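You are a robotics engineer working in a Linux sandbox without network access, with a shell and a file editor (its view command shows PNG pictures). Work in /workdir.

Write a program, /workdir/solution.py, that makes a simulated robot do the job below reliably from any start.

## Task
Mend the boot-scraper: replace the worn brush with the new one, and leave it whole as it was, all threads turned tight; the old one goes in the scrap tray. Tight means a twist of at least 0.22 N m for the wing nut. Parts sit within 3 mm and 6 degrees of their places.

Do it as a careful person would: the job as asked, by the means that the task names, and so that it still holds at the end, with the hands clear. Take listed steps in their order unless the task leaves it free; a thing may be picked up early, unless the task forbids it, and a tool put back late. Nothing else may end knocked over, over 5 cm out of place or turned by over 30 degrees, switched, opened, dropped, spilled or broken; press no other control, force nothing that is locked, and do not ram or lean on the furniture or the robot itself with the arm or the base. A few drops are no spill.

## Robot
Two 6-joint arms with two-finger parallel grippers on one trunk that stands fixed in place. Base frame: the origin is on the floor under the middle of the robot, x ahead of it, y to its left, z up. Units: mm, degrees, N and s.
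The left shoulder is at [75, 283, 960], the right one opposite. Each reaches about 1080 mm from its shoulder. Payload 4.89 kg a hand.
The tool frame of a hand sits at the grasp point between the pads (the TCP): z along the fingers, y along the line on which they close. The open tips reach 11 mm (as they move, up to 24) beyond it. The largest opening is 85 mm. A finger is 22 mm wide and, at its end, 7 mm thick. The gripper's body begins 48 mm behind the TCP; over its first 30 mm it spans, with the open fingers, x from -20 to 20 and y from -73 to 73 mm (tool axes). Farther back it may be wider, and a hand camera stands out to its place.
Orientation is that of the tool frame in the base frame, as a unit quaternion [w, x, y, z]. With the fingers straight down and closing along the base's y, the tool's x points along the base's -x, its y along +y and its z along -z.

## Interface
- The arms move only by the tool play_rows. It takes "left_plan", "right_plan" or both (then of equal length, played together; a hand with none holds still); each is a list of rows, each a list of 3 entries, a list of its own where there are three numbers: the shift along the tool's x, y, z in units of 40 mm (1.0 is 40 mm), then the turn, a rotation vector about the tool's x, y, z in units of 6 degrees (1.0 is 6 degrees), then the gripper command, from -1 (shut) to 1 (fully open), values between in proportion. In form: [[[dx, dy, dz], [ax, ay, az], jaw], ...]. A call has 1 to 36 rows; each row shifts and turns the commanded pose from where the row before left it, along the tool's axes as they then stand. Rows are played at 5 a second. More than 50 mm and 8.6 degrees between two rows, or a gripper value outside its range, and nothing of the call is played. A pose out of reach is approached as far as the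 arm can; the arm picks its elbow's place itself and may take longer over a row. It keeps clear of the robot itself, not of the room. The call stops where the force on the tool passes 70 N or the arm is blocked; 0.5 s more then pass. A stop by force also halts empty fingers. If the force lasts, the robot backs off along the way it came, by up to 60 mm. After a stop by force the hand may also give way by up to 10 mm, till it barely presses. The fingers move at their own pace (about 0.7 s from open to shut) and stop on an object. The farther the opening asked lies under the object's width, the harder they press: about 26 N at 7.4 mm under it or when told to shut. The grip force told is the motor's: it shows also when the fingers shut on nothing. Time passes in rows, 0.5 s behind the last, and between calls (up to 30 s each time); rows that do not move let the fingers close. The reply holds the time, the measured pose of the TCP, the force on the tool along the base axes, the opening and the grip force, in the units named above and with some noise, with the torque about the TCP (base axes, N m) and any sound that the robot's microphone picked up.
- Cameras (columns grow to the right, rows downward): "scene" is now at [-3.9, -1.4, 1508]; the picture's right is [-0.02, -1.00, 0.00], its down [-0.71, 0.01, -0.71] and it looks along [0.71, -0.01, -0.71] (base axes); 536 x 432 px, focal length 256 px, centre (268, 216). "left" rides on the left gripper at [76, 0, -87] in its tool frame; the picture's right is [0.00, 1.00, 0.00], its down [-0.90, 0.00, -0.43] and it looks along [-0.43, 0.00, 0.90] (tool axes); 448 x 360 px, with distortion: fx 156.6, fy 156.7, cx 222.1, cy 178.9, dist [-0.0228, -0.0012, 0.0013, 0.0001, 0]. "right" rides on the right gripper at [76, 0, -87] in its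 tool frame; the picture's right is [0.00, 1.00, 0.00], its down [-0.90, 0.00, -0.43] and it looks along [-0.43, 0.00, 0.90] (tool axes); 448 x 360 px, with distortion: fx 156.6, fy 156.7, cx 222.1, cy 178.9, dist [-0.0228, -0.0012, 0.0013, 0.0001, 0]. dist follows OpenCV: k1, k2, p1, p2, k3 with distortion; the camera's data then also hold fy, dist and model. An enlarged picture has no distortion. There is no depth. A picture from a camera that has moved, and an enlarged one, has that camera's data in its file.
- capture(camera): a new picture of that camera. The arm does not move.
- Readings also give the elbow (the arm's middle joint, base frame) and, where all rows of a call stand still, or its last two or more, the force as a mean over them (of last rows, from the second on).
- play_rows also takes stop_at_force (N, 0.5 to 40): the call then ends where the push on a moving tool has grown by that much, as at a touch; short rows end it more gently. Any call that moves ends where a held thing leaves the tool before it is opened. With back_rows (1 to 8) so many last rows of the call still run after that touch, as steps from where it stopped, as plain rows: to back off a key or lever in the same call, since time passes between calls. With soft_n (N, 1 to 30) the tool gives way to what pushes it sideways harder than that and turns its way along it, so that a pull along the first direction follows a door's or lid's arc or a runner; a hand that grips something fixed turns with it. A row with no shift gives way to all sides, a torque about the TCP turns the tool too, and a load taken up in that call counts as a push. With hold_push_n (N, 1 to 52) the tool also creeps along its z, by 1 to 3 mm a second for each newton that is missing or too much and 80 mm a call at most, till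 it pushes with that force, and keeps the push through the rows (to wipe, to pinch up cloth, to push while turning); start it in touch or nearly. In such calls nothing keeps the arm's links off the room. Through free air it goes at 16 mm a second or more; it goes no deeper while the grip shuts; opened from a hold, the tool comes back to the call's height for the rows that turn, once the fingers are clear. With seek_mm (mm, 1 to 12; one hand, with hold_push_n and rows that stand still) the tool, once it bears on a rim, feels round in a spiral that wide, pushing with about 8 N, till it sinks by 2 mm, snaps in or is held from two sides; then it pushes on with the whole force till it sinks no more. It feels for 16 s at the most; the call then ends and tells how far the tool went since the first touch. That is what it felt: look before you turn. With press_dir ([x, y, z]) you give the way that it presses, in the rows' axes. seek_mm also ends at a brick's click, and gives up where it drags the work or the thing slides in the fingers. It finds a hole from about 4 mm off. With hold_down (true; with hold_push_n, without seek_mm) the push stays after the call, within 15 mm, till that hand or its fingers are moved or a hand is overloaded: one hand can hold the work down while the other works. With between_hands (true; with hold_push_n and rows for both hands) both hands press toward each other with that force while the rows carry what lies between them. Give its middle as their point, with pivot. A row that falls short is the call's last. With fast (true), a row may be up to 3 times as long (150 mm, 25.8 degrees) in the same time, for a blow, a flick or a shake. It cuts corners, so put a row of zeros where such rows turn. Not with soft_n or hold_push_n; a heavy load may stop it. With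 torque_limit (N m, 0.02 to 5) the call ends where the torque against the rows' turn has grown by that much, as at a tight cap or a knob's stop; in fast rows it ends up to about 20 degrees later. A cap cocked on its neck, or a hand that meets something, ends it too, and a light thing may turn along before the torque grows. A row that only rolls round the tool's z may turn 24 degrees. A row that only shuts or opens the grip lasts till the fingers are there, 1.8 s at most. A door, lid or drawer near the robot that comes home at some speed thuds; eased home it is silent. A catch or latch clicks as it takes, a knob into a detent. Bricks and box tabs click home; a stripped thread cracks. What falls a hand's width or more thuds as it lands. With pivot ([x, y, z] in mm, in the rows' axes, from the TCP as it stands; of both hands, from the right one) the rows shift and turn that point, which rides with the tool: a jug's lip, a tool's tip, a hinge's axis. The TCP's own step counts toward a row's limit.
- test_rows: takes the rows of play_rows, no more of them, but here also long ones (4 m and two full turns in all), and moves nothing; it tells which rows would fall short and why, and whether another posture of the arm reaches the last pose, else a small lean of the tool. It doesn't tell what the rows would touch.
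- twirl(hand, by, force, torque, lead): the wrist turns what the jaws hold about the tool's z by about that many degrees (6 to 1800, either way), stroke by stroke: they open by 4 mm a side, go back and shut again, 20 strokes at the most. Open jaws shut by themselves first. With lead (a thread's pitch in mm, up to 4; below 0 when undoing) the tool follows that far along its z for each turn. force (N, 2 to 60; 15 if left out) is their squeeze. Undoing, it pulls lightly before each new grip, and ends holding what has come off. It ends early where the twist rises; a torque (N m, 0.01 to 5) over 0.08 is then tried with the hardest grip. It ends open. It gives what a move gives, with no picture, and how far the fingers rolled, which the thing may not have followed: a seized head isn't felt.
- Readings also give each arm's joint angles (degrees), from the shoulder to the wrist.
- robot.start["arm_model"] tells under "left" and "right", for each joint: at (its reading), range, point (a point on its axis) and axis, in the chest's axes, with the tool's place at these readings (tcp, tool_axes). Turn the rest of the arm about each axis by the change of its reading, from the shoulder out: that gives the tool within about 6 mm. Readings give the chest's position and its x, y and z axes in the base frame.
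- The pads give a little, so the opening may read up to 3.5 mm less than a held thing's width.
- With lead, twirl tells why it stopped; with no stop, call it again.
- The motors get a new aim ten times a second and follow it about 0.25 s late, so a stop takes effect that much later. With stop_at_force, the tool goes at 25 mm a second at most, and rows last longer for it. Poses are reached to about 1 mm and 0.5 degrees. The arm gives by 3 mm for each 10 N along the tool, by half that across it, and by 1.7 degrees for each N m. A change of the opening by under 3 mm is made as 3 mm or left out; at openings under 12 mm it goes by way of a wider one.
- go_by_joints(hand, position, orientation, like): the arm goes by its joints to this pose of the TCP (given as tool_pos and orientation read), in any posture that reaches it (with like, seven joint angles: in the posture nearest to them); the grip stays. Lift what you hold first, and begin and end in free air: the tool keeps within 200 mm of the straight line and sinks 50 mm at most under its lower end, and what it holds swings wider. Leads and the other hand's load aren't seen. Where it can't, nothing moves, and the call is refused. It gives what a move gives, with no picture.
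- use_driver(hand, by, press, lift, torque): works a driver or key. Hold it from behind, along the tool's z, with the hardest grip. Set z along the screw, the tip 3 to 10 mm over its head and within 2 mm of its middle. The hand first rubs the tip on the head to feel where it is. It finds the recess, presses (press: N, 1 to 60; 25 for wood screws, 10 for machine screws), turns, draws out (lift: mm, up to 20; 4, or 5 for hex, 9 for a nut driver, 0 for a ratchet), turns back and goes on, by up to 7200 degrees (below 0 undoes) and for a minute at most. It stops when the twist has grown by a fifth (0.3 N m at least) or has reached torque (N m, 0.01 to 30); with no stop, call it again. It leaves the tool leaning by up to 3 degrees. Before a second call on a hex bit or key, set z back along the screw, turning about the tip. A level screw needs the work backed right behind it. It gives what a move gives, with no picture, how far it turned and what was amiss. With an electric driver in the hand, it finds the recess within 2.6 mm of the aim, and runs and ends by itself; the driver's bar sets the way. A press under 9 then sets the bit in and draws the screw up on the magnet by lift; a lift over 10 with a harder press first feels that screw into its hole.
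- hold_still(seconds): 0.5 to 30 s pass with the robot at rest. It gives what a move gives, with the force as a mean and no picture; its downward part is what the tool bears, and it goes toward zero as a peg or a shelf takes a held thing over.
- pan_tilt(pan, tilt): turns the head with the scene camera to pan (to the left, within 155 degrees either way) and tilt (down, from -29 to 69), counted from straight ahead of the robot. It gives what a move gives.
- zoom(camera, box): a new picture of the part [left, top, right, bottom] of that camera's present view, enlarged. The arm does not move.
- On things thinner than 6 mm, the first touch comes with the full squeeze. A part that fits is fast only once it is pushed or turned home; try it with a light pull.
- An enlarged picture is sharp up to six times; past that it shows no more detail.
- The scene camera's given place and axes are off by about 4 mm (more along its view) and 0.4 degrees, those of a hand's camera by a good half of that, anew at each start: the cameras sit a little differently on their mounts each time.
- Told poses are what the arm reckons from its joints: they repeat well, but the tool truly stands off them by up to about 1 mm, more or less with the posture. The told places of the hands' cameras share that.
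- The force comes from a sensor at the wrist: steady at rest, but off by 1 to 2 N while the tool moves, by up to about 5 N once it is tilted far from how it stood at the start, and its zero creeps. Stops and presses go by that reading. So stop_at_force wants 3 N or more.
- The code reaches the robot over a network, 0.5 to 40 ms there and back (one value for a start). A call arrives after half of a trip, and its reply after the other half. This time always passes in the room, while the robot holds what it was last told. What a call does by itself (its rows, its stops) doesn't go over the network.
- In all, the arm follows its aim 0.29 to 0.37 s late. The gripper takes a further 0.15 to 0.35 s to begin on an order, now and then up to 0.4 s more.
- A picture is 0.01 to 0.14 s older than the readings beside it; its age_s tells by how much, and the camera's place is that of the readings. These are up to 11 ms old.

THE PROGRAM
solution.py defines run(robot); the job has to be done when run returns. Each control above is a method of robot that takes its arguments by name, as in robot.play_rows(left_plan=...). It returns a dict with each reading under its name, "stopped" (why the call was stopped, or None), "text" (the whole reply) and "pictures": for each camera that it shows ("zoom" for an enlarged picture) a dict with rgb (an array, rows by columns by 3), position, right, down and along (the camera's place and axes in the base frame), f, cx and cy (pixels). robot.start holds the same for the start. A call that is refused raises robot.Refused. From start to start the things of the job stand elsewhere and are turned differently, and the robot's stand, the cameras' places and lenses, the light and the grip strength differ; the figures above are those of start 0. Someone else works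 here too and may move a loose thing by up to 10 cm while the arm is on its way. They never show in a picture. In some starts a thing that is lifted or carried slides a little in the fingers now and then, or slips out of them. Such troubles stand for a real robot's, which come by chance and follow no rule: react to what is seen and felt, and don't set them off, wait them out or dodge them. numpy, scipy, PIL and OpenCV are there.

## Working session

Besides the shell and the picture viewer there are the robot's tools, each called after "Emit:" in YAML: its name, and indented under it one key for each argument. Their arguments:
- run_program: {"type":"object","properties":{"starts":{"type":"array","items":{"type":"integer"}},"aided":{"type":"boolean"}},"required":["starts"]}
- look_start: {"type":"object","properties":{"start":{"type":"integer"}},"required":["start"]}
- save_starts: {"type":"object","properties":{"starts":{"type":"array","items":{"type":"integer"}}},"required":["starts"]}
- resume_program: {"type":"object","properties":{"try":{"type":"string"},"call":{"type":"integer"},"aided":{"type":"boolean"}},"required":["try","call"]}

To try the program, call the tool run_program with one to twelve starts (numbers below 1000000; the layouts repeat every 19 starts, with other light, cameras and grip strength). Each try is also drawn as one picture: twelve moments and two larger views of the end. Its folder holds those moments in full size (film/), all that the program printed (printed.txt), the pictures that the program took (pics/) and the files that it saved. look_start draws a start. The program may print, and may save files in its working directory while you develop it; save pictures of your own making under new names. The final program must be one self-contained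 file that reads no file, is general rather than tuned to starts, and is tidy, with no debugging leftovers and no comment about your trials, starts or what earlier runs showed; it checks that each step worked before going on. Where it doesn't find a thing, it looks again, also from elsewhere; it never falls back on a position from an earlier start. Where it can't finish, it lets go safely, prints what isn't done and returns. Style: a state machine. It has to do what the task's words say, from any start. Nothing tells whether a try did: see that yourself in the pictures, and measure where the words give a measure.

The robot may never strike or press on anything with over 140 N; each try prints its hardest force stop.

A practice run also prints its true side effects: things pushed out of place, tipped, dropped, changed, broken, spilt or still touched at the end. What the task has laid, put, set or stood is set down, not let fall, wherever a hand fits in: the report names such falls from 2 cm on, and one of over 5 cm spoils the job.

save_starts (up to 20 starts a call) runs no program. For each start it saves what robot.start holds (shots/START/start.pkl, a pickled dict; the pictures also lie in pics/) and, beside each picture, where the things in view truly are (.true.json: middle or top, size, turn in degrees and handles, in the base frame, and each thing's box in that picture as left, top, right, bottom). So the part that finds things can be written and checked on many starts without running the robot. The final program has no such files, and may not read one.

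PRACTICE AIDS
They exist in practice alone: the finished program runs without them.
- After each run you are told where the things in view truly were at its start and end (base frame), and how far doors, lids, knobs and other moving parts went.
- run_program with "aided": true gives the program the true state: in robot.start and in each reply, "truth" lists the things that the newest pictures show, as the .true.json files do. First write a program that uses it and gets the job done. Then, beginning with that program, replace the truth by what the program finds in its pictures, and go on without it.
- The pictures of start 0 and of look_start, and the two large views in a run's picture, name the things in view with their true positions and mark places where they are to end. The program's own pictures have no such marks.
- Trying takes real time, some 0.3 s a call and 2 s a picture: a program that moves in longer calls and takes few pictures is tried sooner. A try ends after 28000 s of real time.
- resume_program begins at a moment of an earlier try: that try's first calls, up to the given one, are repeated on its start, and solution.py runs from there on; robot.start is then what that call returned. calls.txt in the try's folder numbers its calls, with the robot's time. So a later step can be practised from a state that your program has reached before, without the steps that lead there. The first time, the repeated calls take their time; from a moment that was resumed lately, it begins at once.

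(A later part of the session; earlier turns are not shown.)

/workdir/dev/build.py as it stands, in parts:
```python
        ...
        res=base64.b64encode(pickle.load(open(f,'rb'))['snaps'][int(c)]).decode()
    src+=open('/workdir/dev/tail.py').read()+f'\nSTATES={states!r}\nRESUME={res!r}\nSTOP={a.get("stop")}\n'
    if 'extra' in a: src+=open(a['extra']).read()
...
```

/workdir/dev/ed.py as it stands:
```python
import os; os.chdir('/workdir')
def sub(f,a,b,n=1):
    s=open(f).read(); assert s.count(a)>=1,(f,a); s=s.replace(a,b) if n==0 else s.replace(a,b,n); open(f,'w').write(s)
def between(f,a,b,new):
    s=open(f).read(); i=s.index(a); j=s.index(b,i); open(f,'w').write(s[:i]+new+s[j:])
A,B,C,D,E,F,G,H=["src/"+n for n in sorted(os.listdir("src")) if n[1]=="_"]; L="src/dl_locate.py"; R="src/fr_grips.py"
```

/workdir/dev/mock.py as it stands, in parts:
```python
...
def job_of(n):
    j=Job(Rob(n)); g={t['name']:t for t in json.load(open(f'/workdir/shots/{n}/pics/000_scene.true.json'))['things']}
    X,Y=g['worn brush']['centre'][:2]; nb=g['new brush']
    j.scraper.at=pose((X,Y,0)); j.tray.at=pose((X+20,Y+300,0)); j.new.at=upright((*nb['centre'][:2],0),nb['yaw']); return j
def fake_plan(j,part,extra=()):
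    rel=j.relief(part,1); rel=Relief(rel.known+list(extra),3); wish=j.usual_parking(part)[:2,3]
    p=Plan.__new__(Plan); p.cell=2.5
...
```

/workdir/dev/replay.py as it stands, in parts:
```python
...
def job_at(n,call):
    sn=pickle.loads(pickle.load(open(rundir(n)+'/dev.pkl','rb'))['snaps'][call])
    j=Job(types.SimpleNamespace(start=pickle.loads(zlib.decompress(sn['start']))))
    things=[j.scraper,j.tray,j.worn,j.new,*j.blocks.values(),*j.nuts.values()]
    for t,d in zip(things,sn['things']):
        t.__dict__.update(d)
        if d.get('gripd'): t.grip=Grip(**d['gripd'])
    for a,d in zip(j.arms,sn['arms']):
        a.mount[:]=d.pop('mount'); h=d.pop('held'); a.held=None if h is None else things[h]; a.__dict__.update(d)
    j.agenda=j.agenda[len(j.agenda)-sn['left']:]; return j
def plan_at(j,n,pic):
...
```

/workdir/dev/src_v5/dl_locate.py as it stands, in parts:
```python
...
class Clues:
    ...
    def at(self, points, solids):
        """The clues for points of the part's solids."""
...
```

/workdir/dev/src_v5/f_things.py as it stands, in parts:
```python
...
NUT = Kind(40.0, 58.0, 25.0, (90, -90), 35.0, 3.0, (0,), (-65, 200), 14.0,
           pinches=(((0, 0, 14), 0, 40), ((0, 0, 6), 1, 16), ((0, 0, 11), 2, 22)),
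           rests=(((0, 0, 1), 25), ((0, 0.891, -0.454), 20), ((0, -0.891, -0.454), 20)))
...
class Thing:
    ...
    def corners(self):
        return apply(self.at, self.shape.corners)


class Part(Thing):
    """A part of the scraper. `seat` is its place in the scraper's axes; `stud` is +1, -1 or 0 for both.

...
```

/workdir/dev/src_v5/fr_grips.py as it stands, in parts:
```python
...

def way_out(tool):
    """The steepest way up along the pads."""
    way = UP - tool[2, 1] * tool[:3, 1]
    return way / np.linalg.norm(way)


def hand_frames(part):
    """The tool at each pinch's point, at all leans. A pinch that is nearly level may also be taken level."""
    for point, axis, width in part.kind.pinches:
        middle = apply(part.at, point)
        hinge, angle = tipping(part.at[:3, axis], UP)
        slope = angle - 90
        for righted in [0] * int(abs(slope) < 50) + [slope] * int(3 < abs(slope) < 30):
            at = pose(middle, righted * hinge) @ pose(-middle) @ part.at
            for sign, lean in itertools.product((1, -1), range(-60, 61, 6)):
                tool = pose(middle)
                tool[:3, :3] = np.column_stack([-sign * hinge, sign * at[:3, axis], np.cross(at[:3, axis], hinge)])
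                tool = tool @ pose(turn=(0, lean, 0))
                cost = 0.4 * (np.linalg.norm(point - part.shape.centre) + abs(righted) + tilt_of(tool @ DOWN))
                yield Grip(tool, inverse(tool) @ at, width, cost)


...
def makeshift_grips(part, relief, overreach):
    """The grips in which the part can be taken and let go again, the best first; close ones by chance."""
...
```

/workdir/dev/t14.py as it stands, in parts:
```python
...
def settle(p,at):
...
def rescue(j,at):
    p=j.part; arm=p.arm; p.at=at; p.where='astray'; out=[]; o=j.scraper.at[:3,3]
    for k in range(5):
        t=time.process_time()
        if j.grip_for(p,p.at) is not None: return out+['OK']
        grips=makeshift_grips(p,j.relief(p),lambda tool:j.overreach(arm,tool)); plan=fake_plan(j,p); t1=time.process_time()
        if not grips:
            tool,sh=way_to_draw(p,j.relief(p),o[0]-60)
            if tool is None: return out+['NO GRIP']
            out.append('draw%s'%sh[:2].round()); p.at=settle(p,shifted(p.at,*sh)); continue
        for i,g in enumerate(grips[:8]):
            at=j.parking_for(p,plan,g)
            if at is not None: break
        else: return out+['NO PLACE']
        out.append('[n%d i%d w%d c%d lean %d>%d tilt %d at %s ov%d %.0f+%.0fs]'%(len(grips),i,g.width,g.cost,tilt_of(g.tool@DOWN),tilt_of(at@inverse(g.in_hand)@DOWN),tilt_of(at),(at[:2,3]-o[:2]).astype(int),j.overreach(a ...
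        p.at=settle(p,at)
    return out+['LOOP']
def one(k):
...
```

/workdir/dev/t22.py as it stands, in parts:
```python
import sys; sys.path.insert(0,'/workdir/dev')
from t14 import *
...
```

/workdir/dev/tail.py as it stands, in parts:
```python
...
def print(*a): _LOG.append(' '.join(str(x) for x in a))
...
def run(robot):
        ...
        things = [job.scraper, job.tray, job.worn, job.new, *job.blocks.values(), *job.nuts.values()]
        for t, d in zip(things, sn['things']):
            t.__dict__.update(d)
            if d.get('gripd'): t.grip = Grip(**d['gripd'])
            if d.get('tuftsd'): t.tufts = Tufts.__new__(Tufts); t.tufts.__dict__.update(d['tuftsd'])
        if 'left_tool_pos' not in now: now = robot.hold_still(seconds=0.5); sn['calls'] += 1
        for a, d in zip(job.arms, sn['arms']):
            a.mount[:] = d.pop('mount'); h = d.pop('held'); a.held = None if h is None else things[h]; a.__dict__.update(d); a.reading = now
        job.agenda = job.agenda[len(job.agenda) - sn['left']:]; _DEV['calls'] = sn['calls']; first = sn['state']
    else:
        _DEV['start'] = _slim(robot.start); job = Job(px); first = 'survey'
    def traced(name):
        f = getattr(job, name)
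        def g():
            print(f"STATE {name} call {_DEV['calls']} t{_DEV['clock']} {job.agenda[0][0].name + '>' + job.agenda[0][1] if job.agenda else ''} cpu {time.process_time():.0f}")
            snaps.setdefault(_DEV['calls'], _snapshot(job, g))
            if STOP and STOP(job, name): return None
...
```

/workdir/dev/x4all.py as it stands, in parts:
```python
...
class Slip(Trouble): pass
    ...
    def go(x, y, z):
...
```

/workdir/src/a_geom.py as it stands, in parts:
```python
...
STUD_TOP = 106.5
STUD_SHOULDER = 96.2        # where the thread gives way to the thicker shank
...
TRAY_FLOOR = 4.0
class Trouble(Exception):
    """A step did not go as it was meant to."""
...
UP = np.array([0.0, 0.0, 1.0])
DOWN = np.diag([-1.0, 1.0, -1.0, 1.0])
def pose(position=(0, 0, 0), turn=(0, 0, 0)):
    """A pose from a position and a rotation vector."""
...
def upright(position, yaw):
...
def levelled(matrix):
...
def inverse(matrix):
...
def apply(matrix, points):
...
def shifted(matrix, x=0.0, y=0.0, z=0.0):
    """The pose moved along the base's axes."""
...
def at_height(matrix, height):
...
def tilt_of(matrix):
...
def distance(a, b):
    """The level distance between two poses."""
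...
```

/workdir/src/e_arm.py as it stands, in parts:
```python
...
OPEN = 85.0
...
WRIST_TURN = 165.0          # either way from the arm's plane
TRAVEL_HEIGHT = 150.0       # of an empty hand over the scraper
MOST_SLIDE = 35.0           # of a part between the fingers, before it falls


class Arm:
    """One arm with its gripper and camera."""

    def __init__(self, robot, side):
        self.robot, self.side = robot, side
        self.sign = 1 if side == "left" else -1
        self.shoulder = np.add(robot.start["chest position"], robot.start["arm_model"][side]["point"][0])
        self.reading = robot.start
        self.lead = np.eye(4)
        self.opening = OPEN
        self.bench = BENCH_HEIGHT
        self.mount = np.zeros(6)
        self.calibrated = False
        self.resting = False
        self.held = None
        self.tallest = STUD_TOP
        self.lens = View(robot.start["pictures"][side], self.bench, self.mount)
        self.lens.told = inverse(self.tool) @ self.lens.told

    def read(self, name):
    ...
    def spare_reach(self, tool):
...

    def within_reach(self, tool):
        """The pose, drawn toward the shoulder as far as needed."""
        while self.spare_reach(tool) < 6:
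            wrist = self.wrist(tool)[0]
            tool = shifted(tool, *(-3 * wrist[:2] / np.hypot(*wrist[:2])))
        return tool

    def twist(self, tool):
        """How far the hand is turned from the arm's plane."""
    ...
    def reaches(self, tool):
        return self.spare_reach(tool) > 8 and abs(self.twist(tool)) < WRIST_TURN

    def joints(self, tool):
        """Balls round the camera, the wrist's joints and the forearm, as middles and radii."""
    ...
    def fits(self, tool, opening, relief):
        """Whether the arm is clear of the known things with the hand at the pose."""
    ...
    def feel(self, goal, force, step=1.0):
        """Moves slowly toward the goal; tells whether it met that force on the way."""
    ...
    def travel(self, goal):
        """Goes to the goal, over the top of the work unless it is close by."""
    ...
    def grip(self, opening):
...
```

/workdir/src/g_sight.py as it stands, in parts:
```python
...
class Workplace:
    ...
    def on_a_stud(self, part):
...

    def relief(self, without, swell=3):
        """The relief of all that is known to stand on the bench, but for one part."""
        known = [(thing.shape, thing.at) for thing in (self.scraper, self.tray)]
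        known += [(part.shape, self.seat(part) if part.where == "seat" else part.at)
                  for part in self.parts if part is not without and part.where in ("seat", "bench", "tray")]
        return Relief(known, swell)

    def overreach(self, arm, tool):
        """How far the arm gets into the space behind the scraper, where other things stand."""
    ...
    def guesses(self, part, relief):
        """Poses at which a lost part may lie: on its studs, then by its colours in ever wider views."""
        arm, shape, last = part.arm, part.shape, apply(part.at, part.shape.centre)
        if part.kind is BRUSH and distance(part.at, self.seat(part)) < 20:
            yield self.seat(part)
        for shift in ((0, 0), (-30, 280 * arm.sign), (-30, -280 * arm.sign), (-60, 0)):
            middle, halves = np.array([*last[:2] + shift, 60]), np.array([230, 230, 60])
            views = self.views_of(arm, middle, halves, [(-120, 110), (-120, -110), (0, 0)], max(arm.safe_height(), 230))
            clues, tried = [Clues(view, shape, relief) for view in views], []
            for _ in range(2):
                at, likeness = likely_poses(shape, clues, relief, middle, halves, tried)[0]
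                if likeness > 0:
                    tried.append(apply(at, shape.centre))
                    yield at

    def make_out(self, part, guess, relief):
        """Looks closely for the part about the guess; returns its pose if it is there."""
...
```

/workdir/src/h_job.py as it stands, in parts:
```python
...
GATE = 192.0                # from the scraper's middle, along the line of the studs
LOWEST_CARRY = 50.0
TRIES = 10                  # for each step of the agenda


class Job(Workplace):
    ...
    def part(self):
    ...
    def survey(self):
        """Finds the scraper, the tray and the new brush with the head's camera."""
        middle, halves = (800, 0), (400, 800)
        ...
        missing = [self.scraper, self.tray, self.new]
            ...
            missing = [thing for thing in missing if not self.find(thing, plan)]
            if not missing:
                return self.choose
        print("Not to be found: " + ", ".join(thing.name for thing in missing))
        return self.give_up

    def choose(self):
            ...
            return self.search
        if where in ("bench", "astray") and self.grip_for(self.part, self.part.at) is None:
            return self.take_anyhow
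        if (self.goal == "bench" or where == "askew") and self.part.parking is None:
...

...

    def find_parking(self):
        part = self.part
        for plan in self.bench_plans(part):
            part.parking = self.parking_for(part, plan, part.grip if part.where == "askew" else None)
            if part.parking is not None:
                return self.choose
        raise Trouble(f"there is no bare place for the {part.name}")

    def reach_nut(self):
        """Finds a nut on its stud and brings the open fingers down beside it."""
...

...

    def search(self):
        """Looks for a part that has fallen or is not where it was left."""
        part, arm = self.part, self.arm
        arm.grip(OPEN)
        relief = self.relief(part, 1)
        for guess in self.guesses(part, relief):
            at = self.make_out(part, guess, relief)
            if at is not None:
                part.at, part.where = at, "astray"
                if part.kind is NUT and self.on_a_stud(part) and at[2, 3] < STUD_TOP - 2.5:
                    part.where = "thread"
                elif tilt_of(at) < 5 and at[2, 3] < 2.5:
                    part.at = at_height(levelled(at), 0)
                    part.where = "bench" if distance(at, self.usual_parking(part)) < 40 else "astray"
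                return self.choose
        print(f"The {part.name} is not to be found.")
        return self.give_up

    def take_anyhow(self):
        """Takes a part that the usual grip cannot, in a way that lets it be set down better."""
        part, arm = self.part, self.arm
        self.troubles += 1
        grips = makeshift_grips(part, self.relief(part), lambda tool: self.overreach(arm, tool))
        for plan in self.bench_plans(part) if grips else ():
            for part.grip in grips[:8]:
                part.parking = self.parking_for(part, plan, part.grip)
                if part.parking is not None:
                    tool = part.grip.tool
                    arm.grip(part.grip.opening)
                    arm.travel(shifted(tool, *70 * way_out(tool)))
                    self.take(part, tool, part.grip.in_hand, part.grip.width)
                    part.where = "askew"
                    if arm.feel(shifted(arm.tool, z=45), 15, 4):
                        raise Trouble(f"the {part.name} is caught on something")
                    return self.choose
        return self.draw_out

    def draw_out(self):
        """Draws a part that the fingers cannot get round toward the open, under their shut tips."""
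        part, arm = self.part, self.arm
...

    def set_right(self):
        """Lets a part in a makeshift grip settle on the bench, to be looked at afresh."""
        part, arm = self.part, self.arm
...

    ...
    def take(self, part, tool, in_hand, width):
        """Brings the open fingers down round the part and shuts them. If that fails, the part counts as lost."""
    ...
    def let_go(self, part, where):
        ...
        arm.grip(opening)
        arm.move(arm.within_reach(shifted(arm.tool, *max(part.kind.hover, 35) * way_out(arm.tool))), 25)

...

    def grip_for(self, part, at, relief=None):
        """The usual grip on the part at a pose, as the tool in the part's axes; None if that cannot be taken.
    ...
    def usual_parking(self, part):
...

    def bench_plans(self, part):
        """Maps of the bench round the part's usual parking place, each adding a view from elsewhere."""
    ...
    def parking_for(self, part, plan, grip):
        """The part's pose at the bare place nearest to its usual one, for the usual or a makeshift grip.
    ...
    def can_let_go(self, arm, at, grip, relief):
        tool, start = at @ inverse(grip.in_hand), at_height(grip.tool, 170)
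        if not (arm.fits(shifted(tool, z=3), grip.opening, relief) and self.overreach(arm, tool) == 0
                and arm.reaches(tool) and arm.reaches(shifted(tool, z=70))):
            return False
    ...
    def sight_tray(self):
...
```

```bash
cd /workdir && cat > /tmp/e.py <<'EOF'
import sys; sys.path.insert(0,'/workdir/dev')
from ed import *
sub(E,'''MOST_SLIDE = 35.0 ''','''WAY_OUT = 70.0              # of the open fingers from a part
MOST_SLIDE = 35.0 ''')
sub(E,'''        self.tallest = STUD_TOP
''','''        self.tallest = STUD_TOP
        self.side_limit = np.inf
''')
sub(E,'''        """The pose, drawn toward the shoulder as far as needed."""
''','''        """The pose, drawn in from the side limit and toward the shoulder as far as needed."""
        while self.stands_out(tool):
            tool = shifted(tool, y=-5 * self.sign)
''')
sub(E,'''    def within_reach(self''','''    def stands_out(self, tool):
        return any(self.sign * middle[1] + radius > self.side_limit for middle, radius in self.joints(tool))

    def within_reach(self''')
sub(E,'''        return self.spare_reach(tool) > 8 and abs(self.twist(tool)) < WRIST_TURN
''','''        return self.spare_reach(tool) > 8 and abs(self.twist(tool)) < WRIST_TURN and not self.stands_out(tool)

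    def comes_and_goes(self, tool):
        """Whether the hand reaches the pose, and gets away from it both upward and along the pads."""
        return all(self.reaches(shifted(tool, *WAY_OUT * way)) for way in (0 * UP, UP, way_out(tool)))
''')
s=open(R).read(); i=s.index('def way_out'); j=s.index('def hand_frames'); wo=s[i:j]; open(R,'w').write(s[:i]+s[j:])
sub(E,'class Arm:',wo+'class Arm:')
sub(R,'arm.reaches(tool) and arm.reaches(shifted(tool, z=70))','arm.comes_and_goes(tool)')
sub(H,'''        if not (arm.fits(shifted(tool, z=3), grip.opening, relief) and self.overreach(arm, tool) == 0
                and arm.reaches(tool) and arm.reaches(shifted(tool, z=70))):''','''        if self.overreach(arm, tool) or not (arm.comes_and_goes(tool) and arm.fits(shifted(tool, z=3), grip.opening, relief)):''')
sub(H,'shifted(tool, *70 * way_out(tool))','shifted(tool, *WAY_OUT * way_out(tool))')
sub(H,'*max(part.kind.hover, 35) * way_out(arm.tool)','*min(part.kind.hover, WAY_OUT) * way_out(arm.tool)')
sub(H,'''LOWEST_CARRY = 50.0
''','''LOWEST_CARRY = 50.0
SIDE_ROOM = 780.0           # for the arms, from the scraper's middle: little more than the bench
''')
sub(H,'''            if not missing:
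                return self.choose''','''            if not missing:
                for arm in self.arms:
                    arm.side_limit = arm.sign * self.scraper.at[1, 3] + SIDE_ROOM
                return self.choose''')
sub(H,'''        if where in ("bench", "astray") and self.grip_for(self.part, self.part.at) is None:
''','''        if where in ("bench", "astray") and (self.hides_stud(self.part) or self.grip_for(self.part, self.part.at) is None):
''')
sub(H,'''    def grip_for(self''','''    def hides_stud(self, part):
        """Whether the part lies on the work, in the way of a look at where it is to go."""
        return self.goal == "seat" and part.corners()[:, 2].max() > STUD_SHOULDER and not self.on_a_stud(part)

    def grip_for(self''')
sub('dev/mock.py',"nb['yaw']); return j","nb['yaw'])\n    for a in j.arms: a.side_limit=a.sign*Y+SIDE_ROOM\n    return j")
sub('dev/replay.py',"    j.agenda=j.agenda[","    for a in j.arms: a.side_limit=a.sign*j.scraper.at[1,3]+SIDE_ROOM if j.scraper.at is not None else np.inf\n    j.agenda=j.agenda[")
sub('dev/tail.py',"        job.agenda = job.agenda[len(job.agenda) - sn['left']:]","        for a in job.arms: a.side_limit = a.sign * job.scraper.at[1, 3] + SIDE_ROOM\n        job.agenda = job.agenda[len(job.agenda) - sn['left']:]")
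EOF
python3 /tmp/e.py; (OMP_NUM_THREADS=1 timeout 280 python3 dev/t22.py; OMP_NUM_THREADS=1 timeout 280 python3 dev/mock.py) | cut -c1-210
```

```text
(0, 'worn brush', 180, 92, 15, 90) X[785. 100.] NO PLACE
(0, 'worn brush', 180, -130, 60, 80) X[785. 100.] NO PLACE
(0, 'new brush', 180, -10, -330, 50) X[785. 100.] [n20 i0 w54 c7 lean 6>59 tilt 119 at [ -45 -297] ov0 2+0s] [n46 i0 w42 c8 lean 6>65 tilt 25 at [ -25 -406] ov0 3+2s] OK
(3, 'worn brush', 180, 92, 15, 90) X[885.  50.] draw[ -0. -35.] draw[ 0. 35.] draw[ 0. 35.] draw[ -0. -35.] draw[ -0. -35.] LOOP
(3, 'worn brush', 180, -130, 60, 80) X[885.  50.] NO PLACE
(3, 'new brush', 180, -10, -330, 50) X[885.  50.] [n20 i0 w54 c7 lean 6>59 tilt 119 at [ -45 -257] ov0 2+0s] [n36 i0 w42 c8 lean 6>65 tilt 25 at [ -25 -406] ov0 4+2s] OK
(7, 'worn brush', 180, 92, 15, 90) X[685.   0.] [n24 i1 w54 c9 lean 11>65 tilt 114 at [-76 483] ov56 1+1s] [n106 i4 w42 c7 lean 5>65 tilt 25 at [-25 466] ov0 7+10s] OK
(7, 'worn brush', 180, -130, 60, 80) X[685.   0.] NO PLACE
(7, 'new brush', 180, -10, -330, 50) X[685.   0.] [n20 i0 w54 c7 lean 6>59 tilt 119 at [ -45 -272] ov0 2+0s] [n51 i0 w42 c8 lean 6>65 tilt 25 at [ -25 -406] ov0 5+2s] OK
(12, 'worn brush', 180, 92, 15, 90) X[685. -50.] NO PLACE
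(12, 'worn brush', 180, -130, 60, 80) X[685. -50.] [n22 i1 w54 c9 lean 12>59 tilt 119 at [-76 482] ov0 2+1s] [n100 i1 w42 c7 lean 5>65 tilt 25 at [-25 453] ov0 8+4s] OK
(12, 'new brush', 180, -10, -330, 50) X[685. -50.] [n20 i0 w54 c7 lean 6>59 tilt 119 at [ -45 -302] ov0 2+0s] [n87 i0 w42 c8 lean 6>65 tilt 25 at [ -25 -393] ov0 5+2s] OK
0 [785. 100.] [ -76. -388.] 103 [-65 200] [ -65 -200] [   0 -196] (0, 0) [  0 196] (0, 0) tray163 (180, 0) (180, 0) (0, 0) (0, 0) 0.4
1 [785. -50.] [ 109. -256.] 91 [-65 200] [ -65 -200] [   0 -201] (0, 0) [  0 201] (0, 0) tray144 (180, 0) (180, 0) (0, 0) (0, 0) 0.4
2 [ 735. -100.] [  20. -422.] -99 [-65 200] [ -65 -200] [   0 -196] (0, 0) [  0 196] (0, 0) tray179 (180, 0) (0, 0) (0, 0) (0, 0) 0.4
3 [885.  50.] [  -2. -245.] 176 [-65 200] [ -65 -185] [-120 -156] (0, 10) [  0 201] (0, 0) tray16 (180, 10) None (0, 10) (0, 0) 0.4
4 [685.   0.] [  36. -276.] 24 [-65 200] [ -65 -200] [-120 -171] (0, 0) [  0 196] (0, 0) tray251 (180, 0) (0, 0) (0, 0) (0, 0) 0.4
5 [ 735. -100.] [ -43. -273.] -13 [-65 200] [ -65 -200] [-120 -171] (0, 0) [  0 196] (0, 0) tray179 (180, 0) (0, 0) (0, 0) (0, 0) 0.4
6 [ 785. -100.] [  26. -340.] -164 [-65 200] [ -65 -200] [   0 -196] (0, 0) [  0 196] (0, 0) tray132 (180, 0) (180, 0) (0, 0) (0, 0) 0.4
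7 [685.   0.] [  14. -292.] -92 [-65 200] [ -65 -200] [-120 -171] (0, 0) [  0 196] (0, 0) tray251 (180, 0) (0, 0) (0, 0) (0, 0) 0.4
8 [785. -50.] [ -17. -284.] -128 [-65 200] [ -65 -200] [-120 -171] (0, 0) [  0 201] (0, 0) tray144 (180, 0) (180, 0) (0, 0) (0, 0) 0.4
9 [735.   0.] [  71. -295.] -7 [-65 200] [ -65 -200] [   0 -196] (0, 0) [  0 196] (0, 0) tray202 (180, 0) (0, 0) (0, 0) (0, 0) 0.4
10 [785. -50.] [ -41. -347.] -29 [-65 200] [ -65 -200] [   0 -201] (0, 0) [  0 201] (0, 0) tray144 (180, 0) (0, 0) (0, 0) (0, 0) 0.4
11 [835. 100.] [  47. -354.] -150 [-65 200] [ -65 -200] [   0 -196] (0, 0) [  0 196] (0, 0) tray114 (180, 0) (0, 15) (0, 0) (0, 0) 0.4
12 [685. -50.] [ -44. -390.] -147 [-65 200] [ -65 -200] [   0 -201] (0, 0) [  0 201] (0, 0) tray240 (180, 0) (180, 0) (0, 0) (0, 0) 0.4
13 [735. 100.] [  -5. -294.] -92 [-65 200] [ -70 -190] [-120 -156] (0, 0) [  0 196] (0, 0) tray212 (180, 0) (0, 0) (0, 0) (0, 0) 0.4
14 [685. 100.] [  55. -370.] 116 [-65 200] [ -65 -200] [   0 -196] (0, 0) [  0 196] (0, 0) tray261 (180, 0) (180, 0) (0, 0) (0, 0) 0.4
15 [785.   0.] [  36. -299.] 84 [-65 200] [ -65 -200] [ -75 -261] (0, 0) [  0 196] (0, 0) tray154 (180, 0) (180, 0) (0, 0) (0, 0) 0.4
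16 [ 785. -100.] [ -13. -232.] 178 [-65 200] [ -65 -175] [-125 -171] (0, 0) [  0 196] (0, 0) tray132 (180, 0) (180, 0) (0, 0) (0, 0) 0.4
17 [785.   0.] [  80. -232.] -159 [-65 200] [ -65 -200] [ -85 -261] (0, 0) [  0 196] (0, 0) tray154 (180, 0) (180, 0) (0, 0) (0, 0) 0.4
18 [835.   0.] [ -24. -298.] -100 [-65 200] [ -75 -190] [-120 -156] (0, 0) [  0 196] (0, 0) tray105 (180, 0) (0, 0) (0, 0) (0, 0) 0.4
```

```bash
cd /workdir && cat > /tmp/e.py <<'EOF'
import sys; sys.path.insert(0,'/workdir/dev')
from ed import *
between(H,'    def find_parking(self):','    def reach_nut','''    def find_parking(self):
        part = self.part
        if not self.find_place(part, [part.grip if part.where == "askew" else None]):
            raise Trouble(f"there is no bare place for the {part.name}")
        return self.choose

''')
between(H,'    def search(self):','    def draw_out','''    def search(self):
        """Looks for a part that has fallen, has been left to settle or is not where it was left."""
        part, arm = self.part, self.arm
        arm.grip(OPEN)
        relief, last = self.relief(part, 1), part.middle()
        for guess in self.guesses(part, relief):
            at = self.make_out(part, guess, relief)
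            if at is not None:
                part.at, part.where = at, "astray"
                if part.kind is NUT and self.on_a_stud(part) and at[2, 3] < STUD_TOP - 2.5:
                    part.where = "thread"
                elif self.goal == "tray" and self.in_tray(part) and last[2] < part.middle()[2] + 20:
                    part.where = "tray"
                elif tilt_of(at) < 5 and at[2, 3] < 2.5:
                    part.at = at_height(levelled(at), 0)
                    part.where = "bench" if distance(at, self.usual_parking(part)) < 40 else "astray"
                return self.choose
        print(f"The {part.name} is not to be found.")
        return self.give_up

    def take_anyhow(self):
        """Takes a part that the usual grip cannot, in a way that lets it be set down better."""
        part, arm = self.part, self.arm
        self.troubles += 1
        if self.goal == "tray":
            self.sight_tray()
        grips = makeshift_grips(part, self.relief(part), lambda tool: self.overreach(arm, tool))
        if not (grips and self.find_place(part, grips[:8])):
            return self.draw_out
        tool = part.grip.tool
        arm.grip(part.grip.opening)
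        arm.travel(shifted(tool, *WAY_OUT * way_out(tool)))
        self.take(part, tool, part.grip.in_hand, part.grip.width)
        part.where = "askew"
        if arm.feel(shifted(arm.tool, z=45), 15, 4):
            raise Trouble(f"the {part.name} is caught on something")
        return self.choose

''')
sub(H,'"""Lets a part in a makeshift grip settle on the bench, to be looked at afresh."""','"""Lets a part in a makeshift grip settle at its place, to be looked at afresh."""')
sub(H,'''    def bench_plans(self''','''    def find_place(self, part, grips):
        """Chooses one of the grips (None is the usual one) and where to set the part down; tells whether it could."""
        for plan in [None] if self.goal == "tray" else self.bench_plans(part):
            for part.grip in grips:
                part.parking = self.parking_for(part, plan, part.grip) if plan else self.place_in_tray(part, part.grip)
                if part.parking is not None:
                    return True
        return False

    def place_in_tray(self, part, grip):
        """The worn brush's pose in the tray for a makeshift grip: upright, or else on another face."""
        relief = self.relief(part)
        for roll, yaw in itertools.product((0, 90, -90, 180), (0, 180)):
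            at = self.tray.at @ upright((0, 0, 0), yaw) @ pose(turn=(roll, 0, 0)) @ pose(-part.shape.centre)
            at = shifted(at, z=TRAY_FLOOR - apply(at, part.shape.corners)[:, 2].min())
            if tilt_of(at @ inverse(grip.in_hand) @ DOWN) < 45 and self.can_let_go(part.arm, at, grip, relief):
                return at
        return None

    def bench_plans(self''')
sub(G,'''    def relief(self''','''    def in_tray(self, part):
        """Whether the part lies flat in the tray."""
        corners = apply(inverse(self.tray.at), part.corners())
        return (np.abs(corners) < (*self.tray.shape.corners.max(0)[:2], TRAY_FLOOR + part.kind.width + 5)).all()

    def relief(self''')
sub(G,'part.arm, part.shape, apply(part.at, part.shape.centre)','part.arm, part.shape, part.middle()')
sub(F,'''        return apply(self.at, self.shape.corners)
''','''        return apply(self.at, self.shape.corners)

    def middle(self):
        return apply(self.at, self.shape.centre)
''')
sub('dev/t14.py','''            at=j.parking_for(p,plan,g)
''','''            at=j.parking_for(p,plan,g) if j.goal!='tray' else j.place_in_tray(p,g)
''')
sub('dev/t14.py','''        p.at=settle(p,at)
''','''        if j.goal=='tray': p.at=at; return out+['TRAY' if j.in_tray(p) else 'NOT IN']
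        p.at=settle(p,at)
''')
EOF
python3 /tmp/e.py; (OMP_NUM_THREADS=1 timeout 280 python3 dev/t22.py | grep worn; OMP_NUM_THREADS=1 timeout 280 python3 dev/t14.py) | cut -c1-190
```

```text
(0, 'worn brush', 180, 92, 15, 90) X[785. 100.] [n24 i0 w54 c7 lean 6>5 tilt 180 at [ 20 300] ov55 1+0s] TRAY
(0, 'worn brush', 180, -130, 60, 80) X[785. 100.] [n22 i0 w54 c7 lean 6>6 tilt 180 at [ 20 300] ov0 2+0s] TRAY
(3, 'worn brush', 180, 92, 15, 90) X[885.  50.] draw[ -0. -35.] draw[ 0. 35.] draw[ -0. -35.] draw[ 0. 35.] draw[ -0. -35.] LOOP
(3, 'worn brush', 180, -130, 60, 80) X[885.  50.] [n22 i0 w54 c7 lean 6>6 tilt 180 at [ 20 300] ov0 1+0s] TRAY
(7, 'worn brush', 180, 92, 15, 90) X[685.   0.] [n24 i0 w54 c7 lean 6>5 tilt 180 at [ 20 300] ov55 1+0s] TRAY
(7, 'worn brush', 180, -130, 60, 80) X[685.   0.] [n22 i0 w54 c7 lean 6>6 tilt 180 at [ 20 300] ov0 1+0s] TRAY
(12, 'worn brush', 180, 92, 15, 90) X[685. -50.] [n24 i0 w54 c7 lean 6>5 tilt 180 at [ 20 300] ov55 1+0s] TRAY
(12, 'worn brush', 180, -130, 60, 80) X[685. -50.] [n22 i0 w54 c7 lean 6>6 tilt 180 at [ 20 300] ov0 2+0s] TRAY
10 left wing nut tilt 87 [-73 170   7] [n9 i0 w22 c39 lean 18>17 tilt 107 at [-134  121] ov0 1+0s] [n56 i0 w40 c59 lean 60>42 tilt 15 at [-67 199] ov0 1+2s] OK
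10 right wing nut tilt 117 [ -74 -264   12] draw[18. 30.] [n46 i0 w40 c23 lean 0>0 tilt 117 at [-143 -129] ov0 1+0s] [n49 i0 w40 c52 lean 41>64 tilt 10 at [ -63 -191] ov0 1+2s] OK
10 right side brush tilt 89 [-136  -98   26] [n77 i0 w63 c45 lean 54>35 tilt 0 at [   0 -184] ov0 4+2s] OK
10 new brush tilt 0 [-58 -91  50] OK
13 left wing nut tilt 0 [-33 174   0] [n12 i0 w16 c24 lean 0>0 tilt 0 at [-64 200] ov0 0+2s] OK
13 right wing nut tilt 118 [ -55 -197   12] [n14 i0 w22 c38 lean 0>7 tilt 97 at [-134 -121] ov0 1+0s] [n57 i0 w40 c52 lean 42>60 tilt 15 at [ -67 -199] ov0 1+2s] OK
13 right side brush tilt 79 [-19 -83  81] [n63 i0 w54 c32 lean 18>61 tilt 0 at [-105 -237] ov0 7+2s] OK
14 left wing nut tilt 0 [-84 194   0] OK
14 right wing nut tilt 0 [ -71 -184    0] OK
14 right side brush tilt 0 [   1 -107   29] OK
14 left side brush tilt 89 [-142  150   21] [n78 i0 w54 c27 lean 48>41 tilt 0 at [ 20 192] ov0 7+2s] OK
14 new brush tilt 0 [ -59 -329    0] OK
7 left wing nut tilt 179 [-132  174   21] [n24 i0 w40 c28 lean 12>40 tilt 127 at [-143  125] ov0 0+0s] [n60 i0 w40 c52 lean 42>60 tilt 15 at [-67 199] ov0 1+2s] OK
7 right wing nut tilt 90 [-122 -153    7] [n44 i0 w40 c29 lean 6>64 tilt 20 at [ -66 -203] ov0 1+2s] OK
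8 left wing nut tilt 117 [-13 234  12] [n5 i0 w40 c32 lean 2>0 tilt 116 at [-143  129] ov0 1+0s] [n48 i0 w40 c52 lean 42>60 tilt 15 at [-67 199] ov0 1+2s] OK
8 right wing nut tilt 49 [ -28 -214    6] draw[-25.  25.] OK
8 right side brush tilt 15 [-47 -98  47] [n16 i0 w63 c24 lean 12>3 tilt 0 at [-128 -181] ov0 2+2s] OK
8 new brush tilt 97 [-124 -143   29] [n48 i0 w42 c27 lean 6>65 tilt 25 at [ -23 -391] ov0 3+2s] OK
9 left wing nut tilt 118 [-167  149   12] [n70 i0 w40 c52 lean 42>61 tilt 14 at [-67 199] ov0 1+2s] OK
9 right wing nut tilt 0 [ -85 -196    0] OK
9 right side brush tilt 89 [-136  -96   27] [n77 i0 w63 c43 lean 42>47 tilt 0 at [   0 -184] ov0 4+2s] OK
9 worn brush tilt 61 [-25 169  61] [n26 i0 w42 c41 lean 0>5 tilt 90 at [ 20 321] ov0 7+0s] TRAY
9 new brush tilt 4 [ -71 -255    8] OK
['[n9 i0 w54 c27 lean 0>0 tilt 0 at [ -20 -400] ov0 1+2s]', 'OK']
```

```bash
cd /workdir && ls && ls dev src runs | head -120 && wc -l src/*.py && tail -30 dev/drop.py
```

```text
dev
pics
runs
shots
solution.py
src
start0
dev:
build.py
cases.py
common.py
drop.py
ed.py
eps.pkl
exp1.py
lg.sh
lib0.py
mock.py
mont.py
replay.py
showfit.py
src_v1
src_v2
src_v3
src_v4
src_v5
st.sh
t1.py
t10.py
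t11.py
t12.py
t13.py
t14.py
t15.py
t16.py
t17.py
t18.py
t19.py
t2.py
t20.py
t21.py
t22.py
t23.py
t24.py
t3.py
t4.py
t5.py
t6.py
t7.py
t8.py
t9.py
tail.py
true018.pkl
vis.py
x1.py
x2.py
x3.py
x4.py
x4all.py

runs:
002_start0
003_start0
004_start0
005_start0
006_start0
007_start0
008_start0
009_start0
010_start0
011_start0
012_start0
013_start0
014_start0
015_start0
016_start0
017_start1
017_start2
017_start3
017_start4
017_start5
017_start6
018_start10
018_start13
018_start14
018_start7
018_start8
018_start9
019_start11
019_start12
019_start15
019_start3
020_start16
020_start17
020_start18
020_start3
021_start17
021_start18
021_start19
021_start20
021_start21
022_start22
022_start23
022_start24
022_start25
022_start26
022_start27

src:
a_geom.py
b_models.py
c_view.py
d_colour.py
dl_locate.py
e_arm.py
f_things.py
fr_grips.py
g_sight.py
h_job.py
   111 src/a_geom.py
   221 src/b_models.py
   213 src/c_view.py
    85 src/d_colour.py
   110 src/dl_locate.py
   263 src/e_arm.py
    78 src/f_things.py
    97 src/fr_grips.py
   294 src/g_sight.py
   614 src/h_job.py
  2086 total
    if arm.held is not _DROP['part']: _DROP.update(part=arm.held, path=0.0)
    key = arm.held and (arm.held.name, job.goal)
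    if key in DROPS and arm.held.where == 'hand' and 'hold_push_n' not in options:
        for k, row in enumerate(rows):
            step = 40 * np.linalg.norm(row[0])
            if _DROP['path'] + step >= DROPS[key]:
                share = (DROPS[key] - _DROP['path']) / step; del DROPS[key]
                held, arm.held = arm.held, None
                _play0(arm, (rows[:k] + [[[share * v for v in row[0]], [share * v for v in row[1]], row[2]]]), pressing, **options)
                arm.grip(min(85, arm.width + 22)); print(f"DROP {key} at {_p(arm.tool @ held.in_hand)}")
                held.at, held.where = arm.tool @ held.in_hand, "lost"
                raise Trouble(f"the {held.name} left the fingers")
            _DROP['path'] += step
    return _play0(arm, rows, pressing, **options)
Arm.play = _play
_init0 = Job.__init__
def _init(s, r):
    _init0(s, r); _DEV['job'] = s
    if not RESUME:
        seed = int(abs(_DEV_seed(r)) * 10); plan_drops(random.Random(seed + SALT))
    print('DROPS', {k[0] + '>' + k[1]: round(v) for k, v in DROPS.items()})
def _DEV_seed(r): return r.start['left_tool_pos'][0] + 7 * r.start['right_tool_pos'][1]
Job.__init__ = _init
DROPS = {}
SALT = 3
def plan_drops(r):
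    nuts = [(f'{s} wing nut', g) for s in ('left', 'right') for g in ('bench', 'seat')]
    rest = [(f'{s} side brush', g) for s in ('left', 'right') for g in ('bench', 'seat')] + [('worn brush', 'tray'), ('new brush', 'seat')]
    for k in r.sample(nuts, 1) + r.sample(rest[:4], 2) + rest[4:]:
        DROPS[k] = r.uniform(*{'nut': {'bench': (60, 270), 'seat': (20, 240)}, 'ush': {'bench': (60, 290), 'seat': (30, 230), 'tray': (70, 480)}}[k[0][-3:]][k[1]]) if k[0] != 'new brush' else r.uniform(40, 420)
```

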